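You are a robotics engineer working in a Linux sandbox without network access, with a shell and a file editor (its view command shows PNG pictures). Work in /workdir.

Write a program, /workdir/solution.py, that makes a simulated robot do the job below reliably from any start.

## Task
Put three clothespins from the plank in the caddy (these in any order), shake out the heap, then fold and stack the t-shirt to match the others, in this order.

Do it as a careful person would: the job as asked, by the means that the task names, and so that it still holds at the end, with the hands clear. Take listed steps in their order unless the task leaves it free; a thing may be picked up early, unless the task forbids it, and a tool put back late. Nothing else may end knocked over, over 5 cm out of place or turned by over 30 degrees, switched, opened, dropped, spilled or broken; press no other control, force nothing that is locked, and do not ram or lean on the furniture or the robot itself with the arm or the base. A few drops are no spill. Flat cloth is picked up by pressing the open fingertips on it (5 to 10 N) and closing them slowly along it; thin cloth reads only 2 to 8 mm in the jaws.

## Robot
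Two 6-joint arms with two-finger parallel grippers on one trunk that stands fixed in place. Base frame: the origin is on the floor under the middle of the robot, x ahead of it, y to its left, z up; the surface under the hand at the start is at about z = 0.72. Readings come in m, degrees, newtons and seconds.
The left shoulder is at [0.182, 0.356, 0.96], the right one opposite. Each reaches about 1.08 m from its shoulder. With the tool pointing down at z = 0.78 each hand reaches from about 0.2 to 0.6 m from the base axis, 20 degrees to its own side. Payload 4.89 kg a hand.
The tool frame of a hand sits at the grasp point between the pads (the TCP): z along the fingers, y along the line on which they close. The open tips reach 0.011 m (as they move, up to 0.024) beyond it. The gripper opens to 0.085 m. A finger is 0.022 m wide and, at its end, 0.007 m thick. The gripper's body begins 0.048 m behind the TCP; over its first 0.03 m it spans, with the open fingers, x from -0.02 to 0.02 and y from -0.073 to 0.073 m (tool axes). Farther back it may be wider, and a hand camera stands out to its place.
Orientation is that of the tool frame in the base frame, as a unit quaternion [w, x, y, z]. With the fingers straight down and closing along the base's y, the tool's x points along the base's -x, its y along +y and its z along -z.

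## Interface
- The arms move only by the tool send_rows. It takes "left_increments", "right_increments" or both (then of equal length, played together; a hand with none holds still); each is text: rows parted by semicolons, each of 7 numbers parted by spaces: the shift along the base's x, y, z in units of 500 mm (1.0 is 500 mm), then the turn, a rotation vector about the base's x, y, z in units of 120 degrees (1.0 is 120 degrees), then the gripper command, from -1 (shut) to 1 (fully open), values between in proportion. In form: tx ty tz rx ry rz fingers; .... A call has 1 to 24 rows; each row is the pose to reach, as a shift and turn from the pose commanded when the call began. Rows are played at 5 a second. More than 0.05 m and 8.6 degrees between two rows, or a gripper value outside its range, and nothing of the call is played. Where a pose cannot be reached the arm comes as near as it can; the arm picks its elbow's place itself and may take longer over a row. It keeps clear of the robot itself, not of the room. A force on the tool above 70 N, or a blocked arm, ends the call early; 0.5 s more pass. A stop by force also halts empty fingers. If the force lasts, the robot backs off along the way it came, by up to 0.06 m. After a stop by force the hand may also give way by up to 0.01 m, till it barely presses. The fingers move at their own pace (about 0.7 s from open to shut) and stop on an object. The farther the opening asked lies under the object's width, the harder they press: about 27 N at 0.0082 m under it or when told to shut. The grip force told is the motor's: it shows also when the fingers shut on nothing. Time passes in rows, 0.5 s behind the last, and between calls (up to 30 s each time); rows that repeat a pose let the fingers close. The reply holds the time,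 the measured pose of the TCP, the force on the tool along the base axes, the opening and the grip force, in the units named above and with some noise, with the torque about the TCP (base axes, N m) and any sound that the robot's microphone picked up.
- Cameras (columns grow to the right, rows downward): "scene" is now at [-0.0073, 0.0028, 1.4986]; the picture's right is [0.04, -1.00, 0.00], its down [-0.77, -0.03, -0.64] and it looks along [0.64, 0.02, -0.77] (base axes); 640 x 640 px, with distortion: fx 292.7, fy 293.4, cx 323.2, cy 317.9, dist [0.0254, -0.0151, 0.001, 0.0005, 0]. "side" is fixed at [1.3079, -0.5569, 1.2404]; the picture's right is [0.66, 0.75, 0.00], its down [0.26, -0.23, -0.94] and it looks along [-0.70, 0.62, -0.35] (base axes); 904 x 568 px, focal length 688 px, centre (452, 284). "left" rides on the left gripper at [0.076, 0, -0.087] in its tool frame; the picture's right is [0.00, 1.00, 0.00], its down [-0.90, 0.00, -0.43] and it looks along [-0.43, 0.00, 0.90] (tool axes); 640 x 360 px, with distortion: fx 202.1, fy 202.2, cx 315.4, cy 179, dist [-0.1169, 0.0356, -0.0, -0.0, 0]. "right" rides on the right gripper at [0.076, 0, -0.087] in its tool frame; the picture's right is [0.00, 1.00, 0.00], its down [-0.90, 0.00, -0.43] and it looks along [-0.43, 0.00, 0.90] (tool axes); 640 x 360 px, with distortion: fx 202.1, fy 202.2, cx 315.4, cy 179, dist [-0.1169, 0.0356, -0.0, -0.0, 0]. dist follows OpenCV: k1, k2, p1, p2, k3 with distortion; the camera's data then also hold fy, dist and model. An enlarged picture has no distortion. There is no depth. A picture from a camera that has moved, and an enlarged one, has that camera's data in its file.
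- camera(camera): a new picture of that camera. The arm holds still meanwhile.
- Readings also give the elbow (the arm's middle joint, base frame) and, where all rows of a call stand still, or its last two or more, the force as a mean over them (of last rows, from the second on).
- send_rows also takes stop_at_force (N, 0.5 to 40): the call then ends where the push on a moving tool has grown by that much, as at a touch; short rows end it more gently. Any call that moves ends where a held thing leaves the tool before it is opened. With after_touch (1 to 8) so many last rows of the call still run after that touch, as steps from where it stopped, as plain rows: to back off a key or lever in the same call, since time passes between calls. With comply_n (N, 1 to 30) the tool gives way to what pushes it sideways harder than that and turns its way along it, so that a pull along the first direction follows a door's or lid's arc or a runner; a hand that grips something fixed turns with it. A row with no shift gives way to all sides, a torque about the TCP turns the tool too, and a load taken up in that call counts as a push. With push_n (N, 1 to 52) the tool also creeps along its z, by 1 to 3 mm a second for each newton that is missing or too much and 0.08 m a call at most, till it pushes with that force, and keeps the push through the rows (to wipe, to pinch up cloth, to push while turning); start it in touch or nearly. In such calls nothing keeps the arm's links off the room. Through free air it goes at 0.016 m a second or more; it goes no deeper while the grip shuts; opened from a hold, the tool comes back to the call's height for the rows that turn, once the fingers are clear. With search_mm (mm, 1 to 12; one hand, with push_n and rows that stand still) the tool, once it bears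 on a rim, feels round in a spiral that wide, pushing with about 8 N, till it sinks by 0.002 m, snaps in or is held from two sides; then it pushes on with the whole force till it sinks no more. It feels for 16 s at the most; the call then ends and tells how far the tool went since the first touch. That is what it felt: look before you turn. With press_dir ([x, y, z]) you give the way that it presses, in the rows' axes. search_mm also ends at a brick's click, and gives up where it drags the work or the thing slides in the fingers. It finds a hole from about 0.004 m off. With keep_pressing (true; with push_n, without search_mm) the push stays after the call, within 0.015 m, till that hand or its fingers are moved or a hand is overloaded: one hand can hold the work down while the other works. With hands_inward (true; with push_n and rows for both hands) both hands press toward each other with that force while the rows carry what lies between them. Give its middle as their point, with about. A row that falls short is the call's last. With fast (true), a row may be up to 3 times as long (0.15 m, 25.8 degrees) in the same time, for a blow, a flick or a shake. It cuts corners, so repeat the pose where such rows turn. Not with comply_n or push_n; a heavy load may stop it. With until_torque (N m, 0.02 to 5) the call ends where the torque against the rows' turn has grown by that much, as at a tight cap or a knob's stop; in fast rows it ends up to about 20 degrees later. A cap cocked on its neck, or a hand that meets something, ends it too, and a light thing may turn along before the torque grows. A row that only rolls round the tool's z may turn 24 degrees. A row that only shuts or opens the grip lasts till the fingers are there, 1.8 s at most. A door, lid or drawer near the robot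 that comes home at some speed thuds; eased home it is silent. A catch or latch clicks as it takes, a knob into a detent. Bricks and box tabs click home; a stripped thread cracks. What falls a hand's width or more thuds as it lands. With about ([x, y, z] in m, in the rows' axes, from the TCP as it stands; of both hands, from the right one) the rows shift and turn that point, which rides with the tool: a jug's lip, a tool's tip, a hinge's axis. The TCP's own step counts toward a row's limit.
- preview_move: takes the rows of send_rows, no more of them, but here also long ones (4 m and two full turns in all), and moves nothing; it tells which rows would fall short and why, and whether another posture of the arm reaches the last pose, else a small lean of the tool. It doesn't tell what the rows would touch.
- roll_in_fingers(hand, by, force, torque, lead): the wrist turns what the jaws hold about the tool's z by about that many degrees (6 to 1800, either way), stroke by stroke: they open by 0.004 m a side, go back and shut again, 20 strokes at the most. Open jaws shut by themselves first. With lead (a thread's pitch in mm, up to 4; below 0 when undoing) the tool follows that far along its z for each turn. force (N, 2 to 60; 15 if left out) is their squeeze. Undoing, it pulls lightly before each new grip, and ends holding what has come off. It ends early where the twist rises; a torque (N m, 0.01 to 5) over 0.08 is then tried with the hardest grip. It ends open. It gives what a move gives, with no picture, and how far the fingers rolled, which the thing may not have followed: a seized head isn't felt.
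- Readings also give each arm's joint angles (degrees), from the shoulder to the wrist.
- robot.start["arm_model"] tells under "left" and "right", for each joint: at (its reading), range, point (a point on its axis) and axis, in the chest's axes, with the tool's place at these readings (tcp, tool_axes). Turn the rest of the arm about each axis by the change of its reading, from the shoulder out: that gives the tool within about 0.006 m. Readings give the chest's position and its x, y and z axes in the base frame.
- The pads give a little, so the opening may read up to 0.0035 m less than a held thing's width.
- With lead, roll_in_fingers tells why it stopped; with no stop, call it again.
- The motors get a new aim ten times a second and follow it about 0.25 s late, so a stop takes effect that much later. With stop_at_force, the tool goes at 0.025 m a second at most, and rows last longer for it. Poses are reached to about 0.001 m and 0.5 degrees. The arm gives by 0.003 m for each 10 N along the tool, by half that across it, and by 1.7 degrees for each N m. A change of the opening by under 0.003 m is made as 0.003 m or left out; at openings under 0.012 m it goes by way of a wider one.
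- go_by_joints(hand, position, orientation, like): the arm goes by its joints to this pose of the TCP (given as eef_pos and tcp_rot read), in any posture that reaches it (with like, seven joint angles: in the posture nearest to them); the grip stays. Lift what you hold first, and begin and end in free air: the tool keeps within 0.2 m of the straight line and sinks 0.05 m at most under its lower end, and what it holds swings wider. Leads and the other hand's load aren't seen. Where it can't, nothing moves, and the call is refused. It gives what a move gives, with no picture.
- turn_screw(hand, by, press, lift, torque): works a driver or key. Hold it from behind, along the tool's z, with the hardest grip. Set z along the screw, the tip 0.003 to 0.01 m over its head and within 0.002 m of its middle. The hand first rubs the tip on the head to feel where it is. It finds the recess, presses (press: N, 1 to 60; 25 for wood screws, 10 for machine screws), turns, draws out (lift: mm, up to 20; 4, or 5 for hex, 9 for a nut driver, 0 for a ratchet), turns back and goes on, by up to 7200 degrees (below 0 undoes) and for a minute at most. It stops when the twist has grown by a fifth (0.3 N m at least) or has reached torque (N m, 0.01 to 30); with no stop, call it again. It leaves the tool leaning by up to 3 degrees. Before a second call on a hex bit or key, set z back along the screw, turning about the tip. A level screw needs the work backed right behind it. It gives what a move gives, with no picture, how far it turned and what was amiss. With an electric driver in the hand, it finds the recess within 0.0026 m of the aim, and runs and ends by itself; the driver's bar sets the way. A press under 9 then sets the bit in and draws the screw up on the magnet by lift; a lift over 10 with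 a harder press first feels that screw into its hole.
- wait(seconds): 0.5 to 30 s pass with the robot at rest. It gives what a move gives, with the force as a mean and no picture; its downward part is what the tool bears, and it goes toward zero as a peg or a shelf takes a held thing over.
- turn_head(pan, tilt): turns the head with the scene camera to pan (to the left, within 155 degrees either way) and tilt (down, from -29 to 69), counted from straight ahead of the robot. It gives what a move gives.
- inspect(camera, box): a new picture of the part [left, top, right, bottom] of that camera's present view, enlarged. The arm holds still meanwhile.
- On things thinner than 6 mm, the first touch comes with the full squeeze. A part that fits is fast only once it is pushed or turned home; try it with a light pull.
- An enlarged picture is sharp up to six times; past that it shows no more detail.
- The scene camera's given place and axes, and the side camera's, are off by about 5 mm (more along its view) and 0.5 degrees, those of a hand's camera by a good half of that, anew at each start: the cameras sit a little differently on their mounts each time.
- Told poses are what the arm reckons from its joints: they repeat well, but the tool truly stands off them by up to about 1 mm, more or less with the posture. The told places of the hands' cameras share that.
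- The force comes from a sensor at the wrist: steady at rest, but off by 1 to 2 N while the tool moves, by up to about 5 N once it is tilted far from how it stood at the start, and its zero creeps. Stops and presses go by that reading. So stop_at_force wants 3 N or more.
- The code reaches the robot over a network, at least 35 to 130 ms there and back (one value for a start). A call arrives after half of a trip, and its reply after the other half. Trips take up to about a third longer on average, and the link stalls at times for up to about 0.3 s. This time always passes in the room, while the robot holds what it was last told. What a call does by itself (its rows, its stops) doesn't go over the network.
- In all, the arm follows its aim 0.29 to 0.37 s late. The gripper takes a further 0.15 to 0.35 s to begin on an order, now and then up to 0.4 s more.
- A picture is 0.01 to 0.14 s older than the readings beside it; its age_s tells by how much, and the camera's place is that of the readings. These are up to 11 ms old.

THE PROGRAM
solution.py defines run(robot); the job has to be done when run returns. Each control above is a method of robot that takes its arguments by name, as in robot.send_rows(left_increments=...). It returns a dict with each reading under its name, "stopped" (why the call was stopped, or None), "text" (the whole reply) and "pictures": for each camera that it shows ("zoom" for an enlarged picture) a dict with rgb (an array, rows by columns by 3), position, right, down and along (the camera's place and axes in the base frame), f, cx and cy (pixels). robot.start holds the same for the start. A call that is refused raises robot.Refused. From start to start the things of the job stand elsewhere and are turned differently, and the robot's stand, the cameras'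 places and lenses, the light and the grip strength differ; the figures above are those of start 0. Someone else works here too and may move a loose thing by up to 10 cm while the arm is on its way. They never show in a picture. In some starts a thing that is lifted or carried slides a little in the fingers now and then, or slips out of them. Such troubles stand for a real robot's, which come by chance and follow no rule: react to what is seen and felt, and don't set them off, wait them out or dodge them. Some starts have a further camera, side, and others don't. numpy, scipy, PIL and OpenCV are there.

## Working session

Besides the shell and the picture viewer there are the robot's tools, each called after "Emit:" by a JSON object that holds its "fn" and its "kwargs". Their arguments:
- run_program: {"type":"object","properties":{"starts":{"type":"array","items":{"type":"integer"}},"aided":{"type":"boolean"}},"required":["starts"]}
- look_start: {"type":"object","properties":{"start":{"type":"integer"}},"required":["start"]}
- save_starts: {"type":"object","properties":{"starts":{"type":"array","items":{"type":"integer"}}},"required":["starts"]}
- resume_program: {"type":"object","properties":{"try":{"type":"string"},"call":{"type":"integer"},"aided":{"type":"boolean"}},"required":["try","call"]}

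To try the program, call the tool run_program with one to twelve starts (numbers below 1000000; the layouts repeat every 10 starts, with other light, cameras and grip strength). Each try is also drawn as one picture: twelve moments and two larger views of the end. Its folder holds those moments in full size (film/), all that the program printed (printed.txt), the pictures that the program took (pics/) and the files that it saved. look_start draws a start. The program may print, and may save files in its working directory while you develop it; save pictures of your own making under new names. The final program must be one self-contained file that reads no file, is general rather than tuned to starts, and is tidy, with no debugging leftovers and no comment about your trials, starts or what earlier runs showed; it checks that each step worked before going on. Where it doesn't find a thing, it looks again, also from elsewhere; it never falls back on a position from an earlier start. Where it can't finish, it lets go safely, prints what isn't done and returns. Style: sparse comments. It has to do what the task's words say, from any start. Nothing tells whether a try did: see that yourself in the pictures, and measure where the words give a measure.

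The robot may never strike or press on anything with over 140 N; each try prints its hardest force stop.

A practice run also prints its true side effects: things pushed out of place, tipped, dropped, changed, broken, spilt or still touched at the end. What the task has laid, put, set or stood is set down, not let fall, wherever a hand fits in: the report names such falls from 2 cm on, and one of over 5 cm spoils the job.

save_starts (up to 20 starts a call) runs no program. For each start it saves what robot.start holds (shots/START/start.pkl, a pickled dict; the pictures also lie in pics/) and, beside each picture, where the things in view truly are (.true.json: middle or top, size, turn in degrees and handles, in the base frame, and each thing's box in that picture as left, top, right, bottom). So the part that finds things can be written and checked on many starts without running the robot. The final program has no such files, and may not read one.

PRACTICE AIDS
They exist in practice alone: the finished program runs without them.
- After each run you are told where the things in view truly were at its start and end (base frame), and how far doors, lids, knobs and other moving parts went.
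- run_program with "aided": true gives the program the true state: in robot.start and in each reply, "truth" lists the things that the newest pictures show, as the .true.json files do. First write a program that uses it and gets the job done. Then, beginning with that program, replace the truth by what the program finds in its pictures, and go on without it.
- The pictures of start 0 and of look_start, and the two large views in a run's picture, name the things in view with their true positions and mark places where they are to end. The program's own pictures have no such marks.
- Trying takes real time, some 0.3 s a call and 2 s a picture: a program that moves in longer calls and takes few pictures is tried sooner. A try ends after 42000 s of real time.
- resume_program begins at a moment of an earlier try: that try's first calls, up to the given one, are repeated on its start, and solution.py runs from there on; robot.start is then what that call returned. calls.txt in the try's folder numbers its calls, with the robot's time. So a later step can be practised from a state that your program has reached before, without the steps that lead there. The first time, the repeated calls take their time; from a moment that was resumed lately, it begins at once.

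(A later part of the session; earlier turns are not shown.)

View /workdir/v/m2.jpg

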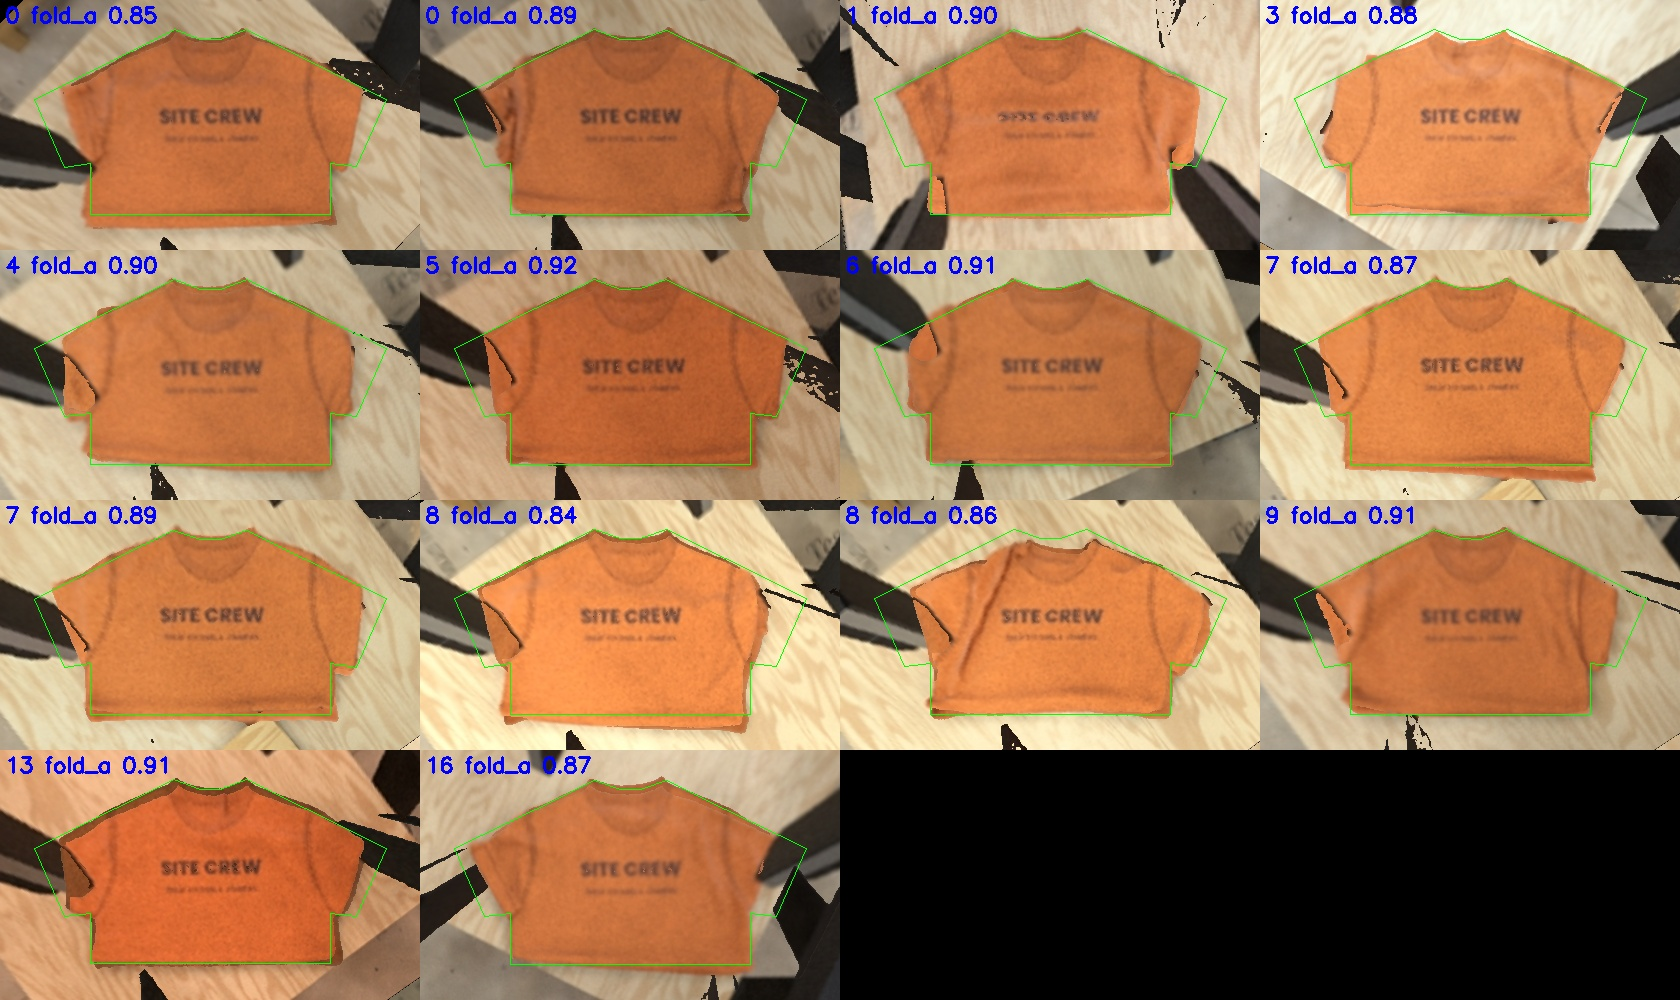

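View /workdir/v/m.jpg

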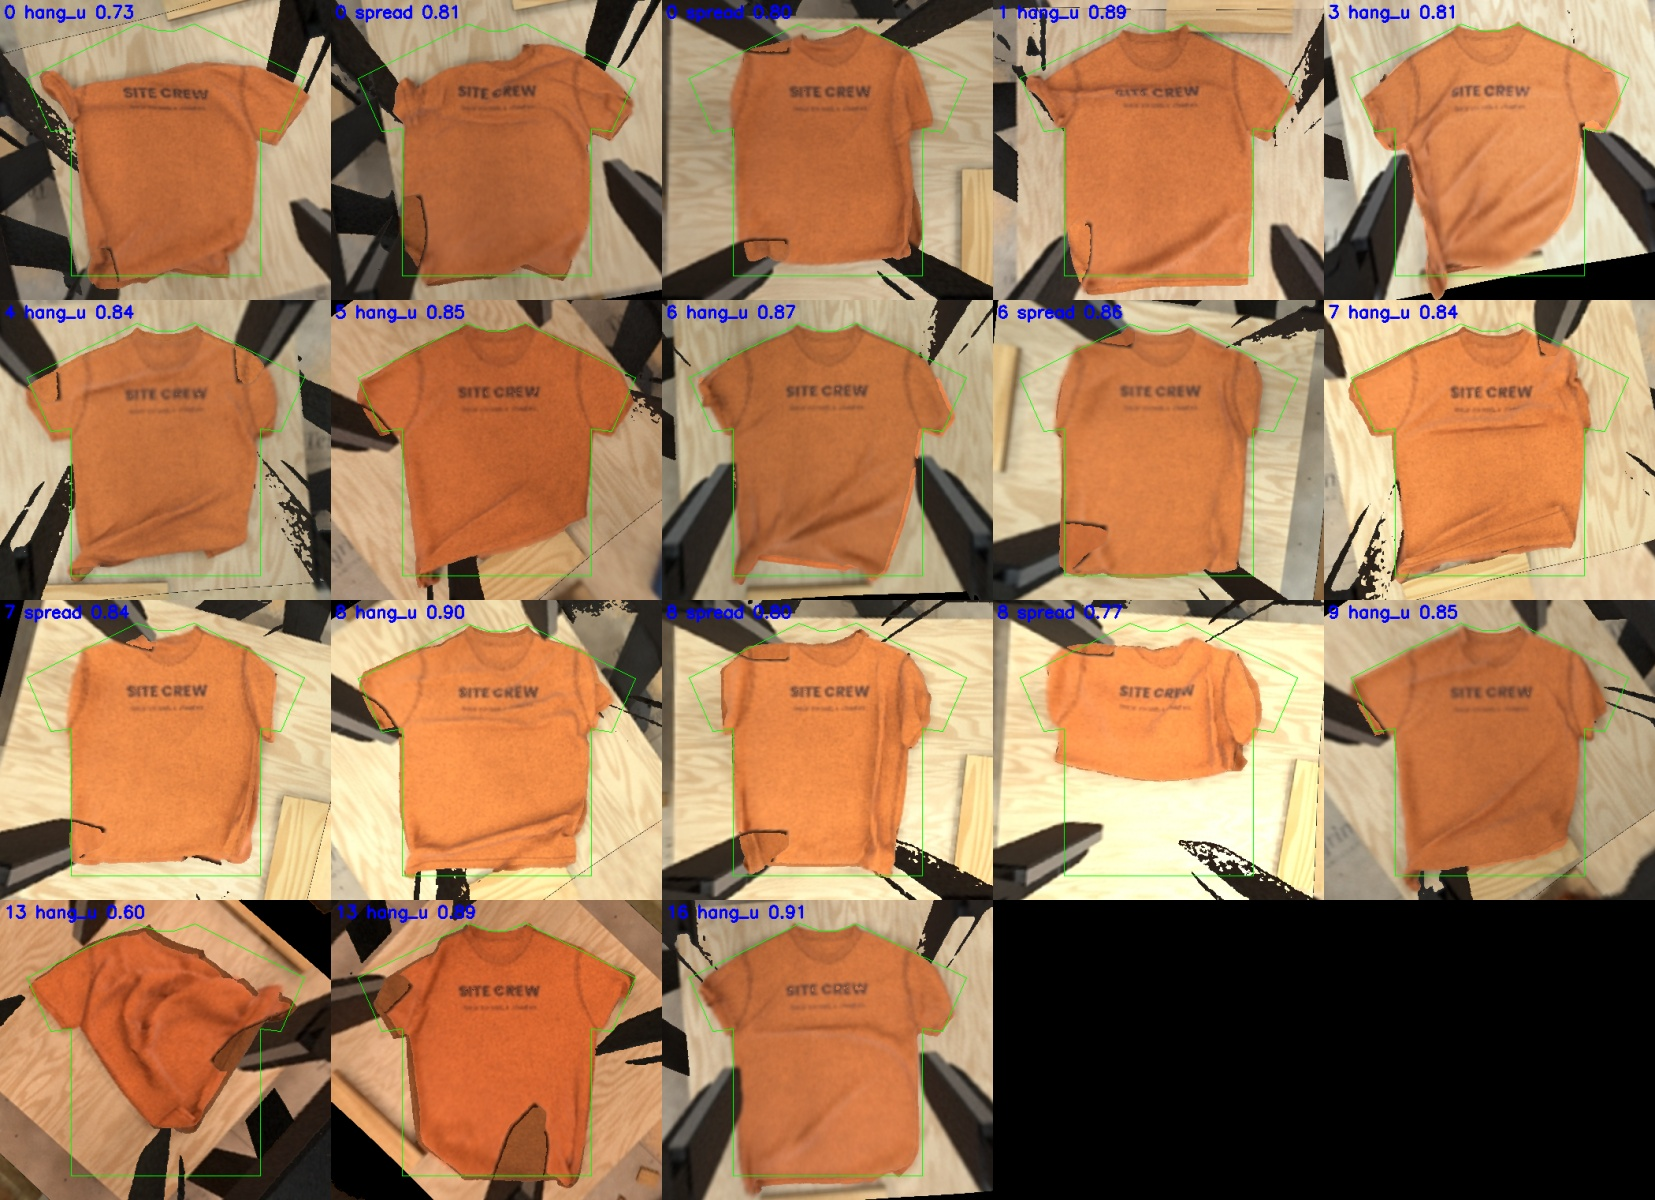

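```bash
cd /workdir && wc -l src/*.py && cat src/a_rig.py src/b_see.py
```

```text
  268 src/a_rig.py
  238 src/b_see.py
  113 src/c_scene.py
  236 src/d_pins.py
  194 src/e_line.py
  114 src/f_pile.py
  259 src/g_shirt.py
    6 src/layouts.py
   71 src/x_debug.py
   49 src/z_dbg.py
   34 src/z_run.py
   21 src/z_test1.py
 1603 total
"""Clothespins into the caddy; then the t-shirt is shaken out, folded and put on its pile."""
import itertools

import cv2
import numpy as np
from scipy.spatial.transform import Rotation

HANDS = ('left', 'right')
SIDE = {'left': 1, 'right': -1}
OTHER = {'left': 'right', 'right': 'left'}
AXIS = {hand: np.array([0.06, 0.42 * SIDE[hand]]) for hand in HANDS}
MAST = np.array([-0.04, 0.0])
SHOULDER_Z, TABLE_Z = 0.96, 0.72
TIP, OPEN = 0.024, 0.085
UP = np.array([0.0, 0.0, 1.0])
DOWN = Rotation.from_matrix(np.diag([-1.0, 1.0, -1.0]))
TRAVEL, CARRY, LAY, FINE = 0.125, 0.085, 0.05, 0.025


class Trouble(Exception):
    """A step did not work."""


def norm(v):
    return np.linalg.norm(v, axis=-1)


def dot(a, b):
    return (a * b).sum(-1)


def over(value):
    return np.maximum(value, 0)


def unit(v):
    return v / np.maximum(norm(v), 1e-9)[..., None]


def heading(v):
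    return np.degrees(np.arctan2(v[..., 1], v[..., 0]))


def toward(degrees):
    return np.stack([np.cos(np.radians(degrees)), np.sin(np.radians(degrees))], -1)


def sine(degrees):
    return np.sin(np.radians(degrees))


def left_of(v):
    return np.stack([-v[..., 1], v[..., 0]], -1)


def wrap(degrees, period=360):
    return (degrees + period / 2) % period - period / 2


def at_height(xy, z):
    return np.concatenate([xy, np.broadcast_to(z, xy.shape[:-1])[..., None]], -1)


def combinations(*values):
    return [a.ravel().astype(float) for a in np.meshgrid(*values, indexing='ij')]


def to(xy=(None, None), z=None, yaw=None, tilt=(None, None), gap=None):
    """Poses of the shut fingertips; tilt is the way they point, in degrees. What is left out stays."""
    xy, tilt = np.array(xy, float), np.array(tilt, float)
    parts = xy[..., 0], xy[..., 1], z, yaw, tilt[..., 0], tilt[..., 1], gap
    return np.stack(np.broadcast_arrays(*(np.array(part, float) for part in parts)), -1)


def finger_axis(tilt):
    angle = np.radians(norm(tilt))[..., None]
    return np.concatenate([unit(tilt) * np.sin(angle), -np.cos(angle)], -1)


def rotation(pose):
    lean = Rotation.from_rotvec([pose[5], -pose[4], 0], degrees=True)
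    return lean * Rotation.from_euler('z', pose[3], degrees=True) * DOWN


def tcp(pose):
    return pose[:3] - TIP * finger_axis(pose[4:6])


def reach(hand, xy):
    return norm(xy - AXIS[hand])


def natural_yaw(hand, yaw, xy):
    """The same yaw, counted the way that the wrist turns to it."""
    radial = heading(xy - AXIS[hand]) + 9 * SIDE[hand]
    return radial + wrap(yaw - radial)


def arm_plane(hand, xy):
    aside = np.degrees(np.arcsin(0.134 / np.maximum(reach(hand, xy), 0.135)))
    return toward(heading(xy - AXIS[hand]) + SIDE[hand] * aside)


def wrist_of(hand, tip, tilt):
    """The last two joints, the arm's plane, and the span from shoulder to wrist, which may be 0.13 to 0.817 m."""
    axis = finger_axis(tilt)
    flange = tip - (0.242 + TIP) * axis
    ahead = arm_plane(hand, flange[..., :2])
    wrist = flange - 0.1 * unit(np.cross(axis, at_height(left_of(ahead), 0)))
    out = dot(wrist[..., :2] - AXIS[hand], ahead)
    return flange, wrist, ahead, np.hypot(out, wrist[..., 2] - SHOULDER_Z) * np.sign(out + 0.05)


def strain(hand, tip, tilt):
    span = wrist_of(hand, tip, tilt)[3]
    return 1500 * over(span - 0.79) + 20000 * over(span - 0.811) + 6000 * over(0.17 - span)


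def within_reach(hand, poses, step=1.0):
    """Tilts each pose outward or inward as far as the arm needs to get there."""
    extra = np.arange(-45.0, 140, step)
    tilts = poses[:, None, 4:6] + extra[:, None] * arm_plane(hand, poses[:, None, :2])
    best = (np.abs(extra) + strain(hand, poses[:, None, :3], tilts)).argmin(1)
    poses = poses.copy()
    poses[:, 4:6] = tilts[np.arange(len(poses)), best]
    return poses


def skeleton(hand, poses):
    """Balls (x, y, z, radius) that cover the arm down to the fingers, and the last joint's angle."""
    tip, axis = poses[..., :3], finger_axis(poses[..., 4:6])
    flange, wrist, ahead, span = wrist_of(hand, tip, poses[..., 4:6])
    level = at_height(toward(poses[..., 3]), 0)
    front = level - (dot(level, axis) / (1 - axis[..., 2]))[..., None] * (axis - UP)
    side = np.cross(front, axis)
    shoulder = at_height(AXIS[hand], SHOULDER_Z) + 0 * tip
    span = np.clip(span, 0.1, 0.816)
    rise = np.arcsin(np.clip((wrist[..., 2] - SHOULDER_Z) / span, -1, 1)) + np.arccos((0.027 + span ** 2) / (0.85 * span))
    elbow = shoulder + 0.425 * at_height(ahead * np.cos(rise)[..., None], np.sin(rise))
    offset = -0.134 * SIDE[hand] * at_height(left_of(ahead), 0)
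    palm, camera = tip - 0.085 * axis, tip - 0.111 * axis - 0.076 * front
    links = [(shoulder - 0.2 * UP, shoulder, 0.08, 3), (shoulder + offset, elbow + offset, 0.065, 6), (elbow, wrist - offset, 0.055, 6),
             (wrist - offset / 2, wrist, 0.05, 2), (flange, tip - 0.125 * axis, 0.045, 4),
             (palm - 0.045 * side, palm + 0.045 * side, 0.022, 4), (camera, camera, 0.028, 1)]
    balls = [at_height(a + share * (b - a), radius) for a, b, radius, count in links for share in np.linspace(0, 1, count)]
    last = unit(flange - wrist)
    twist = np.degrees(np.arctan2(dot(np.cross(front, last), axis), dot(last, front)))
    wanted = poses[..., 3] - heading(ahead)
    return np.stack(balls, -2), wanted + wrap(twist - wanted)


def apart(a, b):
    """Least gap between two sets of balls."""
    return (norm(a[..., :, None, :3] - b[..., None, :, :3]) - a[..., :, None, 3] - b[..., None, :, 3]).min((-1, -2))


class Rig:
    """Both arms, moved along straight legs between poses."""

    def __init__(self, robot):
        self.robot, self.read = robot, robot.start
        self.sent = {hand: self.measured(hand) for hand in HANDS}
        self.pose = {hand: pose.copy() for hand, pose in self.sent.items()}
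        self.unsure = set()

    def measured(self, hand):
        w, x, y, z = self.read[hand + '_tcp_rot']
        turn = Rotation.from_quat([x, y, z, w])
        axis = turn.apply(UP)
        tip = np.array(self.read[hand + '_eef_pos']) + TIP * axis
        tilt = unit(axis[:2]) * np.degrees(np.arccos(np.clip(-axis[2], -1, 1)))
        yaw = (Rotation.from_rotvec([tilt[1], -tilt[0], 0], degrees=True).inv() * turn * DOWN).as_rotvec(degrees=True)[2]
        gap = 0 if self.read[hand + '_gripper_force'] > 1.5 else self.gap(hand)
        return to(tip[:2], tip[2], natural_yaw(hand, yaw, tip[:2]), tilt, gap)

    def gap(self, hand):
        return self.read[hand + '_finger_gap']

    def force(self, hand):
        return np.array(self.read[hand + '_force'], float)

    def holds(self, hand):
        return self.pose[hand][6] == 0 and self.gap(hand) > 0.0012

    def picture(self, camera, box=None):
        if box:
            return self.robot.inspect(camera=camera, box=box)['pictures']['zoom']
        return self.robot.camera(camera=camera)['pictures'][camera]

    def rows(self, legs, scale):
        """Each leg gives poses by hand, and may give its 'pace' (m a row) or its least number of 'rows'."""
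        now, last, rows = dict(self.pose), dict(self.sent), []
        for leg in legs:
            aim = {h: np.where(np.isnan(leg[h]), now[h], leg[h]) if h in leg else now[h] for h in HANDS}
            count = leg.get('rows', 1)
            for h in HANDS:
                change = aim[h] - now[h]
                count = max(count, norm(change[:3]) / leg.get('pace', TRAVEL), (abs(change[3]) + norm(change[4:6])) / 22)
            share = np.linspace(0, 1, int(np.ceil(count - 1e-6)) + 1)[1:, None]
            path = {h: within_reach(h, now[h] + share * (aim[h] - now[h])) if h in leg
                    else np.tile(last[h], (len(share), 1)) for h in HANDS}
            for i in range(len(share)):
                size = max(max((rotation(path[h][i]) * rotation(last[h]).inv()).magnitude() / 0.135,
                               norm(tcp(path[h][i]) - tcp(last[h])) / 0.046) for h in HANDS)
                parts = max(int(np.ceil(size / scale)), 1)
                for part in range(1, parts + 1):
                    between = {h: last[h] + part / parts * (path[h][i] - last[h]) for h in HANDS}
                    rows.append({h: np.append(between[h][:6], aim[h][6]) for h in HANDS})
                last = rows[-1]
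            now = aim
        return rows, now

    def move(self, *legs, touch=None, press=None):
        """Plays the legs, pressing with a force or until a touch (N); tells whether it touched."""
        hands = [h for h in HANDS if any(h in leg for leg in legs)]
        options = {'stop_at_force': touch} if touch else {'push_n': press} if press else {'fast': True}
        rows, self.pose = self.rows(legs, 3 if 'fast' in options else 1)
        planned = dict(self.sent)
        for first in range(0, len(rows), 24):
            batch = rows[first:first + 24]
            start = planned if press else self.sent
            text = {h + '_increments': '; '.join(self.row_text(start[h], row[h]) for row in batch) for h in hands}
            try:
                self.read = self.robot.send_rows(**text, **options)
            except self.robot.Refused as refusal:
                self.pose = {h: pose.copy() for h, pose in self.sent.items()}
                raise Trouble(str(refusal))
            planned, stopped = batch[-1], self.read['stopped']
            for h in hands:
                self.keep_track(h, planned[h], bool(stopped or press))
            if stopped:
                if touch and 'left the tool' not in stopped:
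                    return True
                raise Trouble(stopped)
        return False

    def keep_track(self, hand, aim, astray):
        """Rows count from the pose last commanded, which after a stop or a press has to be read off."""
        found = self.measured(hand)
        found[3], found[6] = aim[3] + wrap(found[3] - aim[3]), aim[6]
        free = hand in self.unsure and norm(self.force(hand)) < 3
        self.sent[hand] = found if astray or free or norm(found[:3] - aim[:3]) > 0.02 else aim
        if astray:
            self.pose[hand] = found.copy()
            self.unsure.add(hand)
        elif free:
            self.unsure.discard(hand)

    @staticmethod
    def row_text(start, pose):
        turn = (rotation(pose) * rotation(start).inv()).as_rotvec(degrees=True)
        values = [*(tcp(pose) - tcp(start)) / 0.5, *turn / 120, np.clip(2 * pose[6] / OPEN - 1, -1, 1)]
        return ' '.join('%.5f' % value for value in values)

    def nearest_yaw(self, hand, yaw, xy, period=180):
        """Of the yaws that are alike, the one that is quickest to turn to and that the wrist allows at xy."""
        options = wrap(yaw, period) + np.arange(-360, 361, period)
        twist = np.abs(options - heading(arm_plane(hand, xy)))
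        return options[(np.abs(options - self.pose[hand][3]) + 20 * over(twist - 115)).argmin()]

    def travel(self, hand, pose, clear=TABLE_Z + 0.12):
        """Legs that go up, across and down to a pose."""
        now, high = self.pose[hand], pose.copy()
        high[2] = max(pose[2], clear)
        legs = [{hand: to(z=clear), 'pace': LAY}] if now[2] < clear - 0.01 else []
        return legs + [{hand: high}] + ([{hand: pose, 'pace': LAY}] if pose[2] < clear else [])


def project(picture, points):
    offset = points - np.array(picture['position'])
    depth = np.maximum(offset @ np.array(picture['along']), 1e-3)
    x, y = offset @ np.array(picture['right']) / depth, offset @ np.array(picture['down']) / depth
    if picture.get('dist') is not None:
        k1, k2, p1, p2, k3 = picture['dist']
        r2 = np.minimum(x * x + y * y, 6)
        scale = 1 + r2 * (k1 + r2 * (k2 + r2 * k3))
        x, y = x * scale + 2 * p1 * x * y + p2 * (r2 + 2 * x * x), y * scale + p1 * (r2 + 2 * y * y) + 2 * p2 * x * y
    return np.stack([picture['f'] * x + picture['cx'], picture.get('fy', picture['f']) * y + picture['cy']], -1)


def ratio(colours, a, b):
    return np.log((colours[..., a] + 4) / (colours[..., b] + 4))


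def disc(size):
    return cv2.getStructuringElement(cv2.MORPH_ELLIPSE, (size | 1, size | 1))


def morph(mask, operation, size):
    return cv2.morphologyEx(mask.astype(np.uint8), operation, disc(int(size))) > 0


def blobs(mask, least):
    """Connected parts of at least so many cells, the largest first."""
    count, labels, stats, _ = cv2.connectedComponentsWithStats(mask.astype(np.uint8))
    order = sorted(range(1, count), key=lambda i: -stats[i, cv2.CC_STAT_AREA])
    return [labels == i for i in order if stats[i, cv2.CC_STAT_AREA] >= least]


class Box:
    """A rectangle on the table, or an array of them."""

    def __init__(self, centre, yaw, length=0.0, width=0.0):
        self.centre, self.yaw, self.length, self.width = np.array(centre, float), yaw, length, width
        self.along = toward(yaw)
        self.across = left_of(self.along)

    def local(self, points):
        offset = points - self.centre
        return np.stack([dot(offset, self.along), dot(offset, self.across)], -1)

    def at(self, ahead, aside=0.0):
        return self.centre + np.asarray(ahead)[..., None] * self.along + np.asarray(aside)[..., None] * self.across

    def distance(self, points):
        """Below zero inside."""
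        beyond = np.abs(self.local(points)) - [self.length / 2, self.width / 2]
        return norm(over(beyond)) + np.minimum(beyond.max(-1), 0)

    def rim(self, count=2):
        """Points round the outline, so many to a side."""
        steps = np.linspace(-1, 1, count)
        return np.array([self.at(a * self.length / 2, b * self.width / 2)
                         for a in steps for b in steps if max(abs(a), abs(b)) == 1])


class Grid:
    """Cells over a box, for looking at pictures from straight above."""

    def __init__(self, box, cell, margin=0.0):
        self.box, self.cell, self.margin, self.yaw = box, cell, margin, box.yaw
        ahead, aside = (np.arange(-size / 2 - margin, size / 2 + margin, cell) for size in (box.length, box.width))
        self.xy = box.at(ahead[:, None], aside[None, :])

    def warp(self, picture, z):
        """The picture's colours on the cells at this height; black outside it."""
        pixels = np.clip(project(picture, at_height(self.xy, z)), -9, 9999).astype(np.float32)
        return cv2.remap(picture['rgb'], pixels[..., 0], pixels[..., 1], cv2.INTER_LINEAR).astype(np.float32)

    def match(self, layers, yaws, bias=0.0):
        """Best place and yaw for (image, template) layers, and its score."""
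        best = (-np.inf, None)
        for yaw in yaws:
            response = bias
            for image, template in layers:
                size = len(template)
                turn = cv2.getRotationMatrix2D((size // 2, size // 2), float(yaw - self.yaw), 1)
                kernel = cv2.warpAffine(template, turn, (size, size))
                response = response + cv2.filter2D(image.astype(np.float32), -1, kernel, borderType=cv2.BORDER_CONSTANT)
            cell = np.unravel_index(response.argmax(), response.shape)
            if response[cell] > best[0]:
                best = (response[cell], Box(self.xy[cell], float(yaw)))
        return best[1], best[0]


def mirrored(half):
    return np.array(half + [(ahead, -aside) for ahead, aside in half[::-1]])


def rectangle(length, width):
    return mirrored([(-length / 2, width / 2), (length / 2, width / 2)])


def inward(polygon, points):
    """How far points lie inside a polygon; below zero outside."""
    sides, offsets = np.roll(polygon, -1, 0) - polygon, points[..., None, :] - polygon
    share = np.clip(dot(offsets, sides) / dot(sides, sides), 0, 1)
    winding = wrap(np.roll(heading(offsets), 1, -1) - heading(offsets)).sum(-1)
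    return norm(offsets - share[..., None] * sides).min(-1) * np.where(np.abs(winding) > 180, 1, -1)


def square_cells(radius, cell):
    steps = np.arange(-int(radius / cell), int(radius / cell) + 1) * cell
    return np.stack(np.meshgrid(steps, steps, indexing='ij'), -1)


def contrast(inside, outside):
    return (inside / inside.sum() - outside / outside.sum()).astype(np.float32)


def edge_template(polygon, cell, band):
    """Weighs a band inside the polygon's edge against one outside it."""
    depth = inward(polygon, square_cells(norm(polygon).max() + band + cell, cell))
    weight = np.clip(depth / cell, -1, 1) * over(1 - np.abs(depth) / band)
    return contrast(over(weight), over(-weight))


def find_shape(feature, polygon, area, yaws, band=0.03, cell=0.002):
    """Fits a polygon to where feature(grid) is high, with its middle in the area; gives its frame and score."""
    radius, step = norm(polygon).max() + band, yaws[1] - yaws[0]
    for size in (band / 4, cell):
        grid = Grid(area, size, radius)
        found, score = grid.match([(feature(grid), edge_template(polygon, size, band))], yaws, -9.0 * (area.distance(grid.xy) > size))
        area, yaws = Box(found.centre, 0.0, band, band), found.yaw + step * np.linspace(-0.75, 0.75, 13)
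    found.length, found.width = np.ptp(polygon, axis=0)
    return found, score


def redness(colours):
    """1 on the shirts' cloth, 0 on wood, a half where nothing is seen."""
    red, lit = ratio(colours, 0, 1), colours[..., 0] > 45
    wood = np.percentile(red[lit], 20) if lit.any() else 0
    return np.where(lit, np.clip((red - wood - 0.19) / 0.2, 0, 1), 0.5)


def blueness(colours):
    return np.clip((ratio(colours, 2, 0) - 0.1) / 0.25, 0, 1)


def yellowness(colours):
    """High on the plank's wood, low on the table's, a half on anything else."""
    yellow = ratio(colours, 1, 2)
    wood = (redness(colours) < 0.4) & (blueness(colours) == 0)
    table = np.median(yellow[wood]) if wood.any() else 0
    return np.where(wood, np.clip((yellow - table) / 0.15, 0, 1), 0.5)


def tableness(colours):
    """High where it looks as in the grid's middle, or is a shirt; not a number where nothing is seen."""
    seen = morph(colours.sum(-1) > 0, cv2.MORPH_ERODE, 3)
    smooth = cv2.medianBlur(colours, 3)
    looks = np.dstack([np.log(smooth[..., 0] + 10) / 0.6, ratio(smooth, 0, 2) / 0.25])
    rows, columns = seen.shape
    middle = np.s_[rows // 3:2 * rows // 3, columns // 3:2 * columns // 3]
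    wood = np.median(looks[middle][seen[middle]], 0) if seen[middle].any() else 0
    shirts = morph(morph(redness(colours) > 0.6, cv2.MORPH_OPEN, rows // 30), cv2.MORPH_DILATE, rows // 40)
    return np.where(seen, np.maximum(over(1 - norm(looks - wood)), 0.6 * shirts), np.nan)


FOLD, CREASE, PRINT_LENGTH = 0.197, 0.143, 0.205
SHIRT = mirrored([(-0.153, 0.02), (-0.171, 0.073), (-0.113, 0.19), (-0.033, 0.352), (0.103, 0.292), (0.096, 0.24), (0.468, 0.24)])
HALF = np.minimum(SHIRT, [FOLD, 1])


def ink_of(colours, mask, cell):
    """How much darker than around it the cloth is where it is also less red, as lettering is and shadows are not."""
    cloth = morph(morph(mask, cv2.MORPH_CLOSE, 0.035 / cell), cv2.MORPH_ERODE, 0.015 / cell)
    usual = cv2.medianBlur(colours.astype(np.uint8), int(0.09 / cell) | 1).astype(np.float32)
    dark = 1 - colours[..., 0] / (usual[..., 0] + 1)
    return np.clip(dark / 0.3, 0, 1) * (cloth & (dark > 0.1) & (ratio(colours, 0, 1) < ratio(usual, 0, 1) - 0.02))


def find_print(grid, ink):
    """The frame of the line of lettering on the chest, either way up; None if it does not show."""
    cells = np.abs(square_cells(0.12, grid.cell))
    line = (cells[..., 0] < 0.014) & (cells[..., 1] < PRINT_LENGTH / 2)
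    beside = (cells[..., 0] < 0.042) & (cells[..., 1] < PRINT_LENGTH / 2) & ~line
    frame, score = grid.match([(ink, contrast(line, beside))], np.arange(0, 180, 4))
    if score < 0.35:
        return None
    for _ in range(2):
        inside = (Box(frame.centre, frame.yaw, 0.036, PRINT_LENGTH + 0.03).distance(grid.xy) < 0) & (ink > 0)
        ahead, aside = frame.local(grid.xy[inside]).T
        slope, offset = np.polyfit(aside, ahead, 1, w=np.sqrt(ink[inside]))
        middle = np.percentile(aside, [2, 98]).mean()
        frame = Box(frame.at(offset + slope * middle, middle), frame.yaw - np.degrees(slope))
    return frame


class Cloth:
    """The loose shirt as pictures show it. Its frame lies on the lettering and points to the hem."""

    def __init__(self, grid, pictures, z, free=True):
        self.grid, mask, ink = grid, False, 0
        for picture in pictures:
            colours = cv2.GaussianBlur(grid.warp(picture, z), (0, 0), 0.0024 / grid.cell)
            seen = morph(redness(colours) > 0.5, cv2.MORPH_OPEN, 3) & free
            mask, ink = mask | seen, np.maximum(ink, ink_of(colours, seen, grid.cell))
        parts = blobs(mask, 0.004 / grid.cell ** 2)
        if not parts:
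            raise Trouble('the shirt is not in sight')
        self.mask = morph(parts[0], cv2.MORPH_CLOSE, 0.03 / grid.cell)
        self.points, self.chest = grid.xy[self.mask], find_print(grid, ink * self.mask)

    def overlap(self, frame, shape):
        inside, mask = inward(shape, frame.local(self.grid.xy[::3, ::3])) > 0, self.mask[::3, ::3]
        return (inside & mask).sum() / (inside | mask).sum()

    def pose(self):
        """The shirt's frame, which outline it has, and how well that fits."""
        if self.chest:
            fits = [(Box(self.chest.centre, self.chest.yaw + turn), shape) for turn in (0, 180) for shape in (SHIRT, HALF)]
        else:
            coarse = Grid(self.grid.box, 4 * self.grid.cell, self.grid.margin)
            image = cv2.resize(self.mask.astype(np.float32), coarse.xy.shape[1::-1], interpolation=cv2.INTER_AREA)
            inside = inward(SHIRT, square_cells(0.53, coarse.cell)) > 0
            fits = [(coarse.match([(image - 0.3, inside.astype(np.float32))], np.arange(0, 360, 4))[0], SHIRT)]
        return max(((frame, shape, self.overlap(frame, shape)) for frame, shape in fits), key=lambda fit: fit[2])

    def ends(self, frame, axis, at, band=0.012):
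        """Where the cloth begins and ends along one axis of a frame, at a place on the other."""
        local = frame.local(self.points)
        line = local[np.abs(local[:, 1 - axis] - at) < band, axis]
        return np.array([line.min(), line.max()]) if len(line) else np.zeros(2)

    def inset(self, xy, depth=0.018):
        """The nearest point that lies so deep within the cloth."""
        points = self.grid.xy[morph(self.mask, cv2.MORPH_ERODE, 2 * depth / self.grid.cell)]
        return points[norm(points - xy).argmin()] if len(points) else xy

    def tip(self, scores):
        """The point with the highest score, and the way from it into the cloth."""
        tip = self.points[np.argsort(scores)[-6:]].mean(0)
        return tip, unit(self.points[norm(self.points - tip) < 0.07].mean(0) - tip)
```

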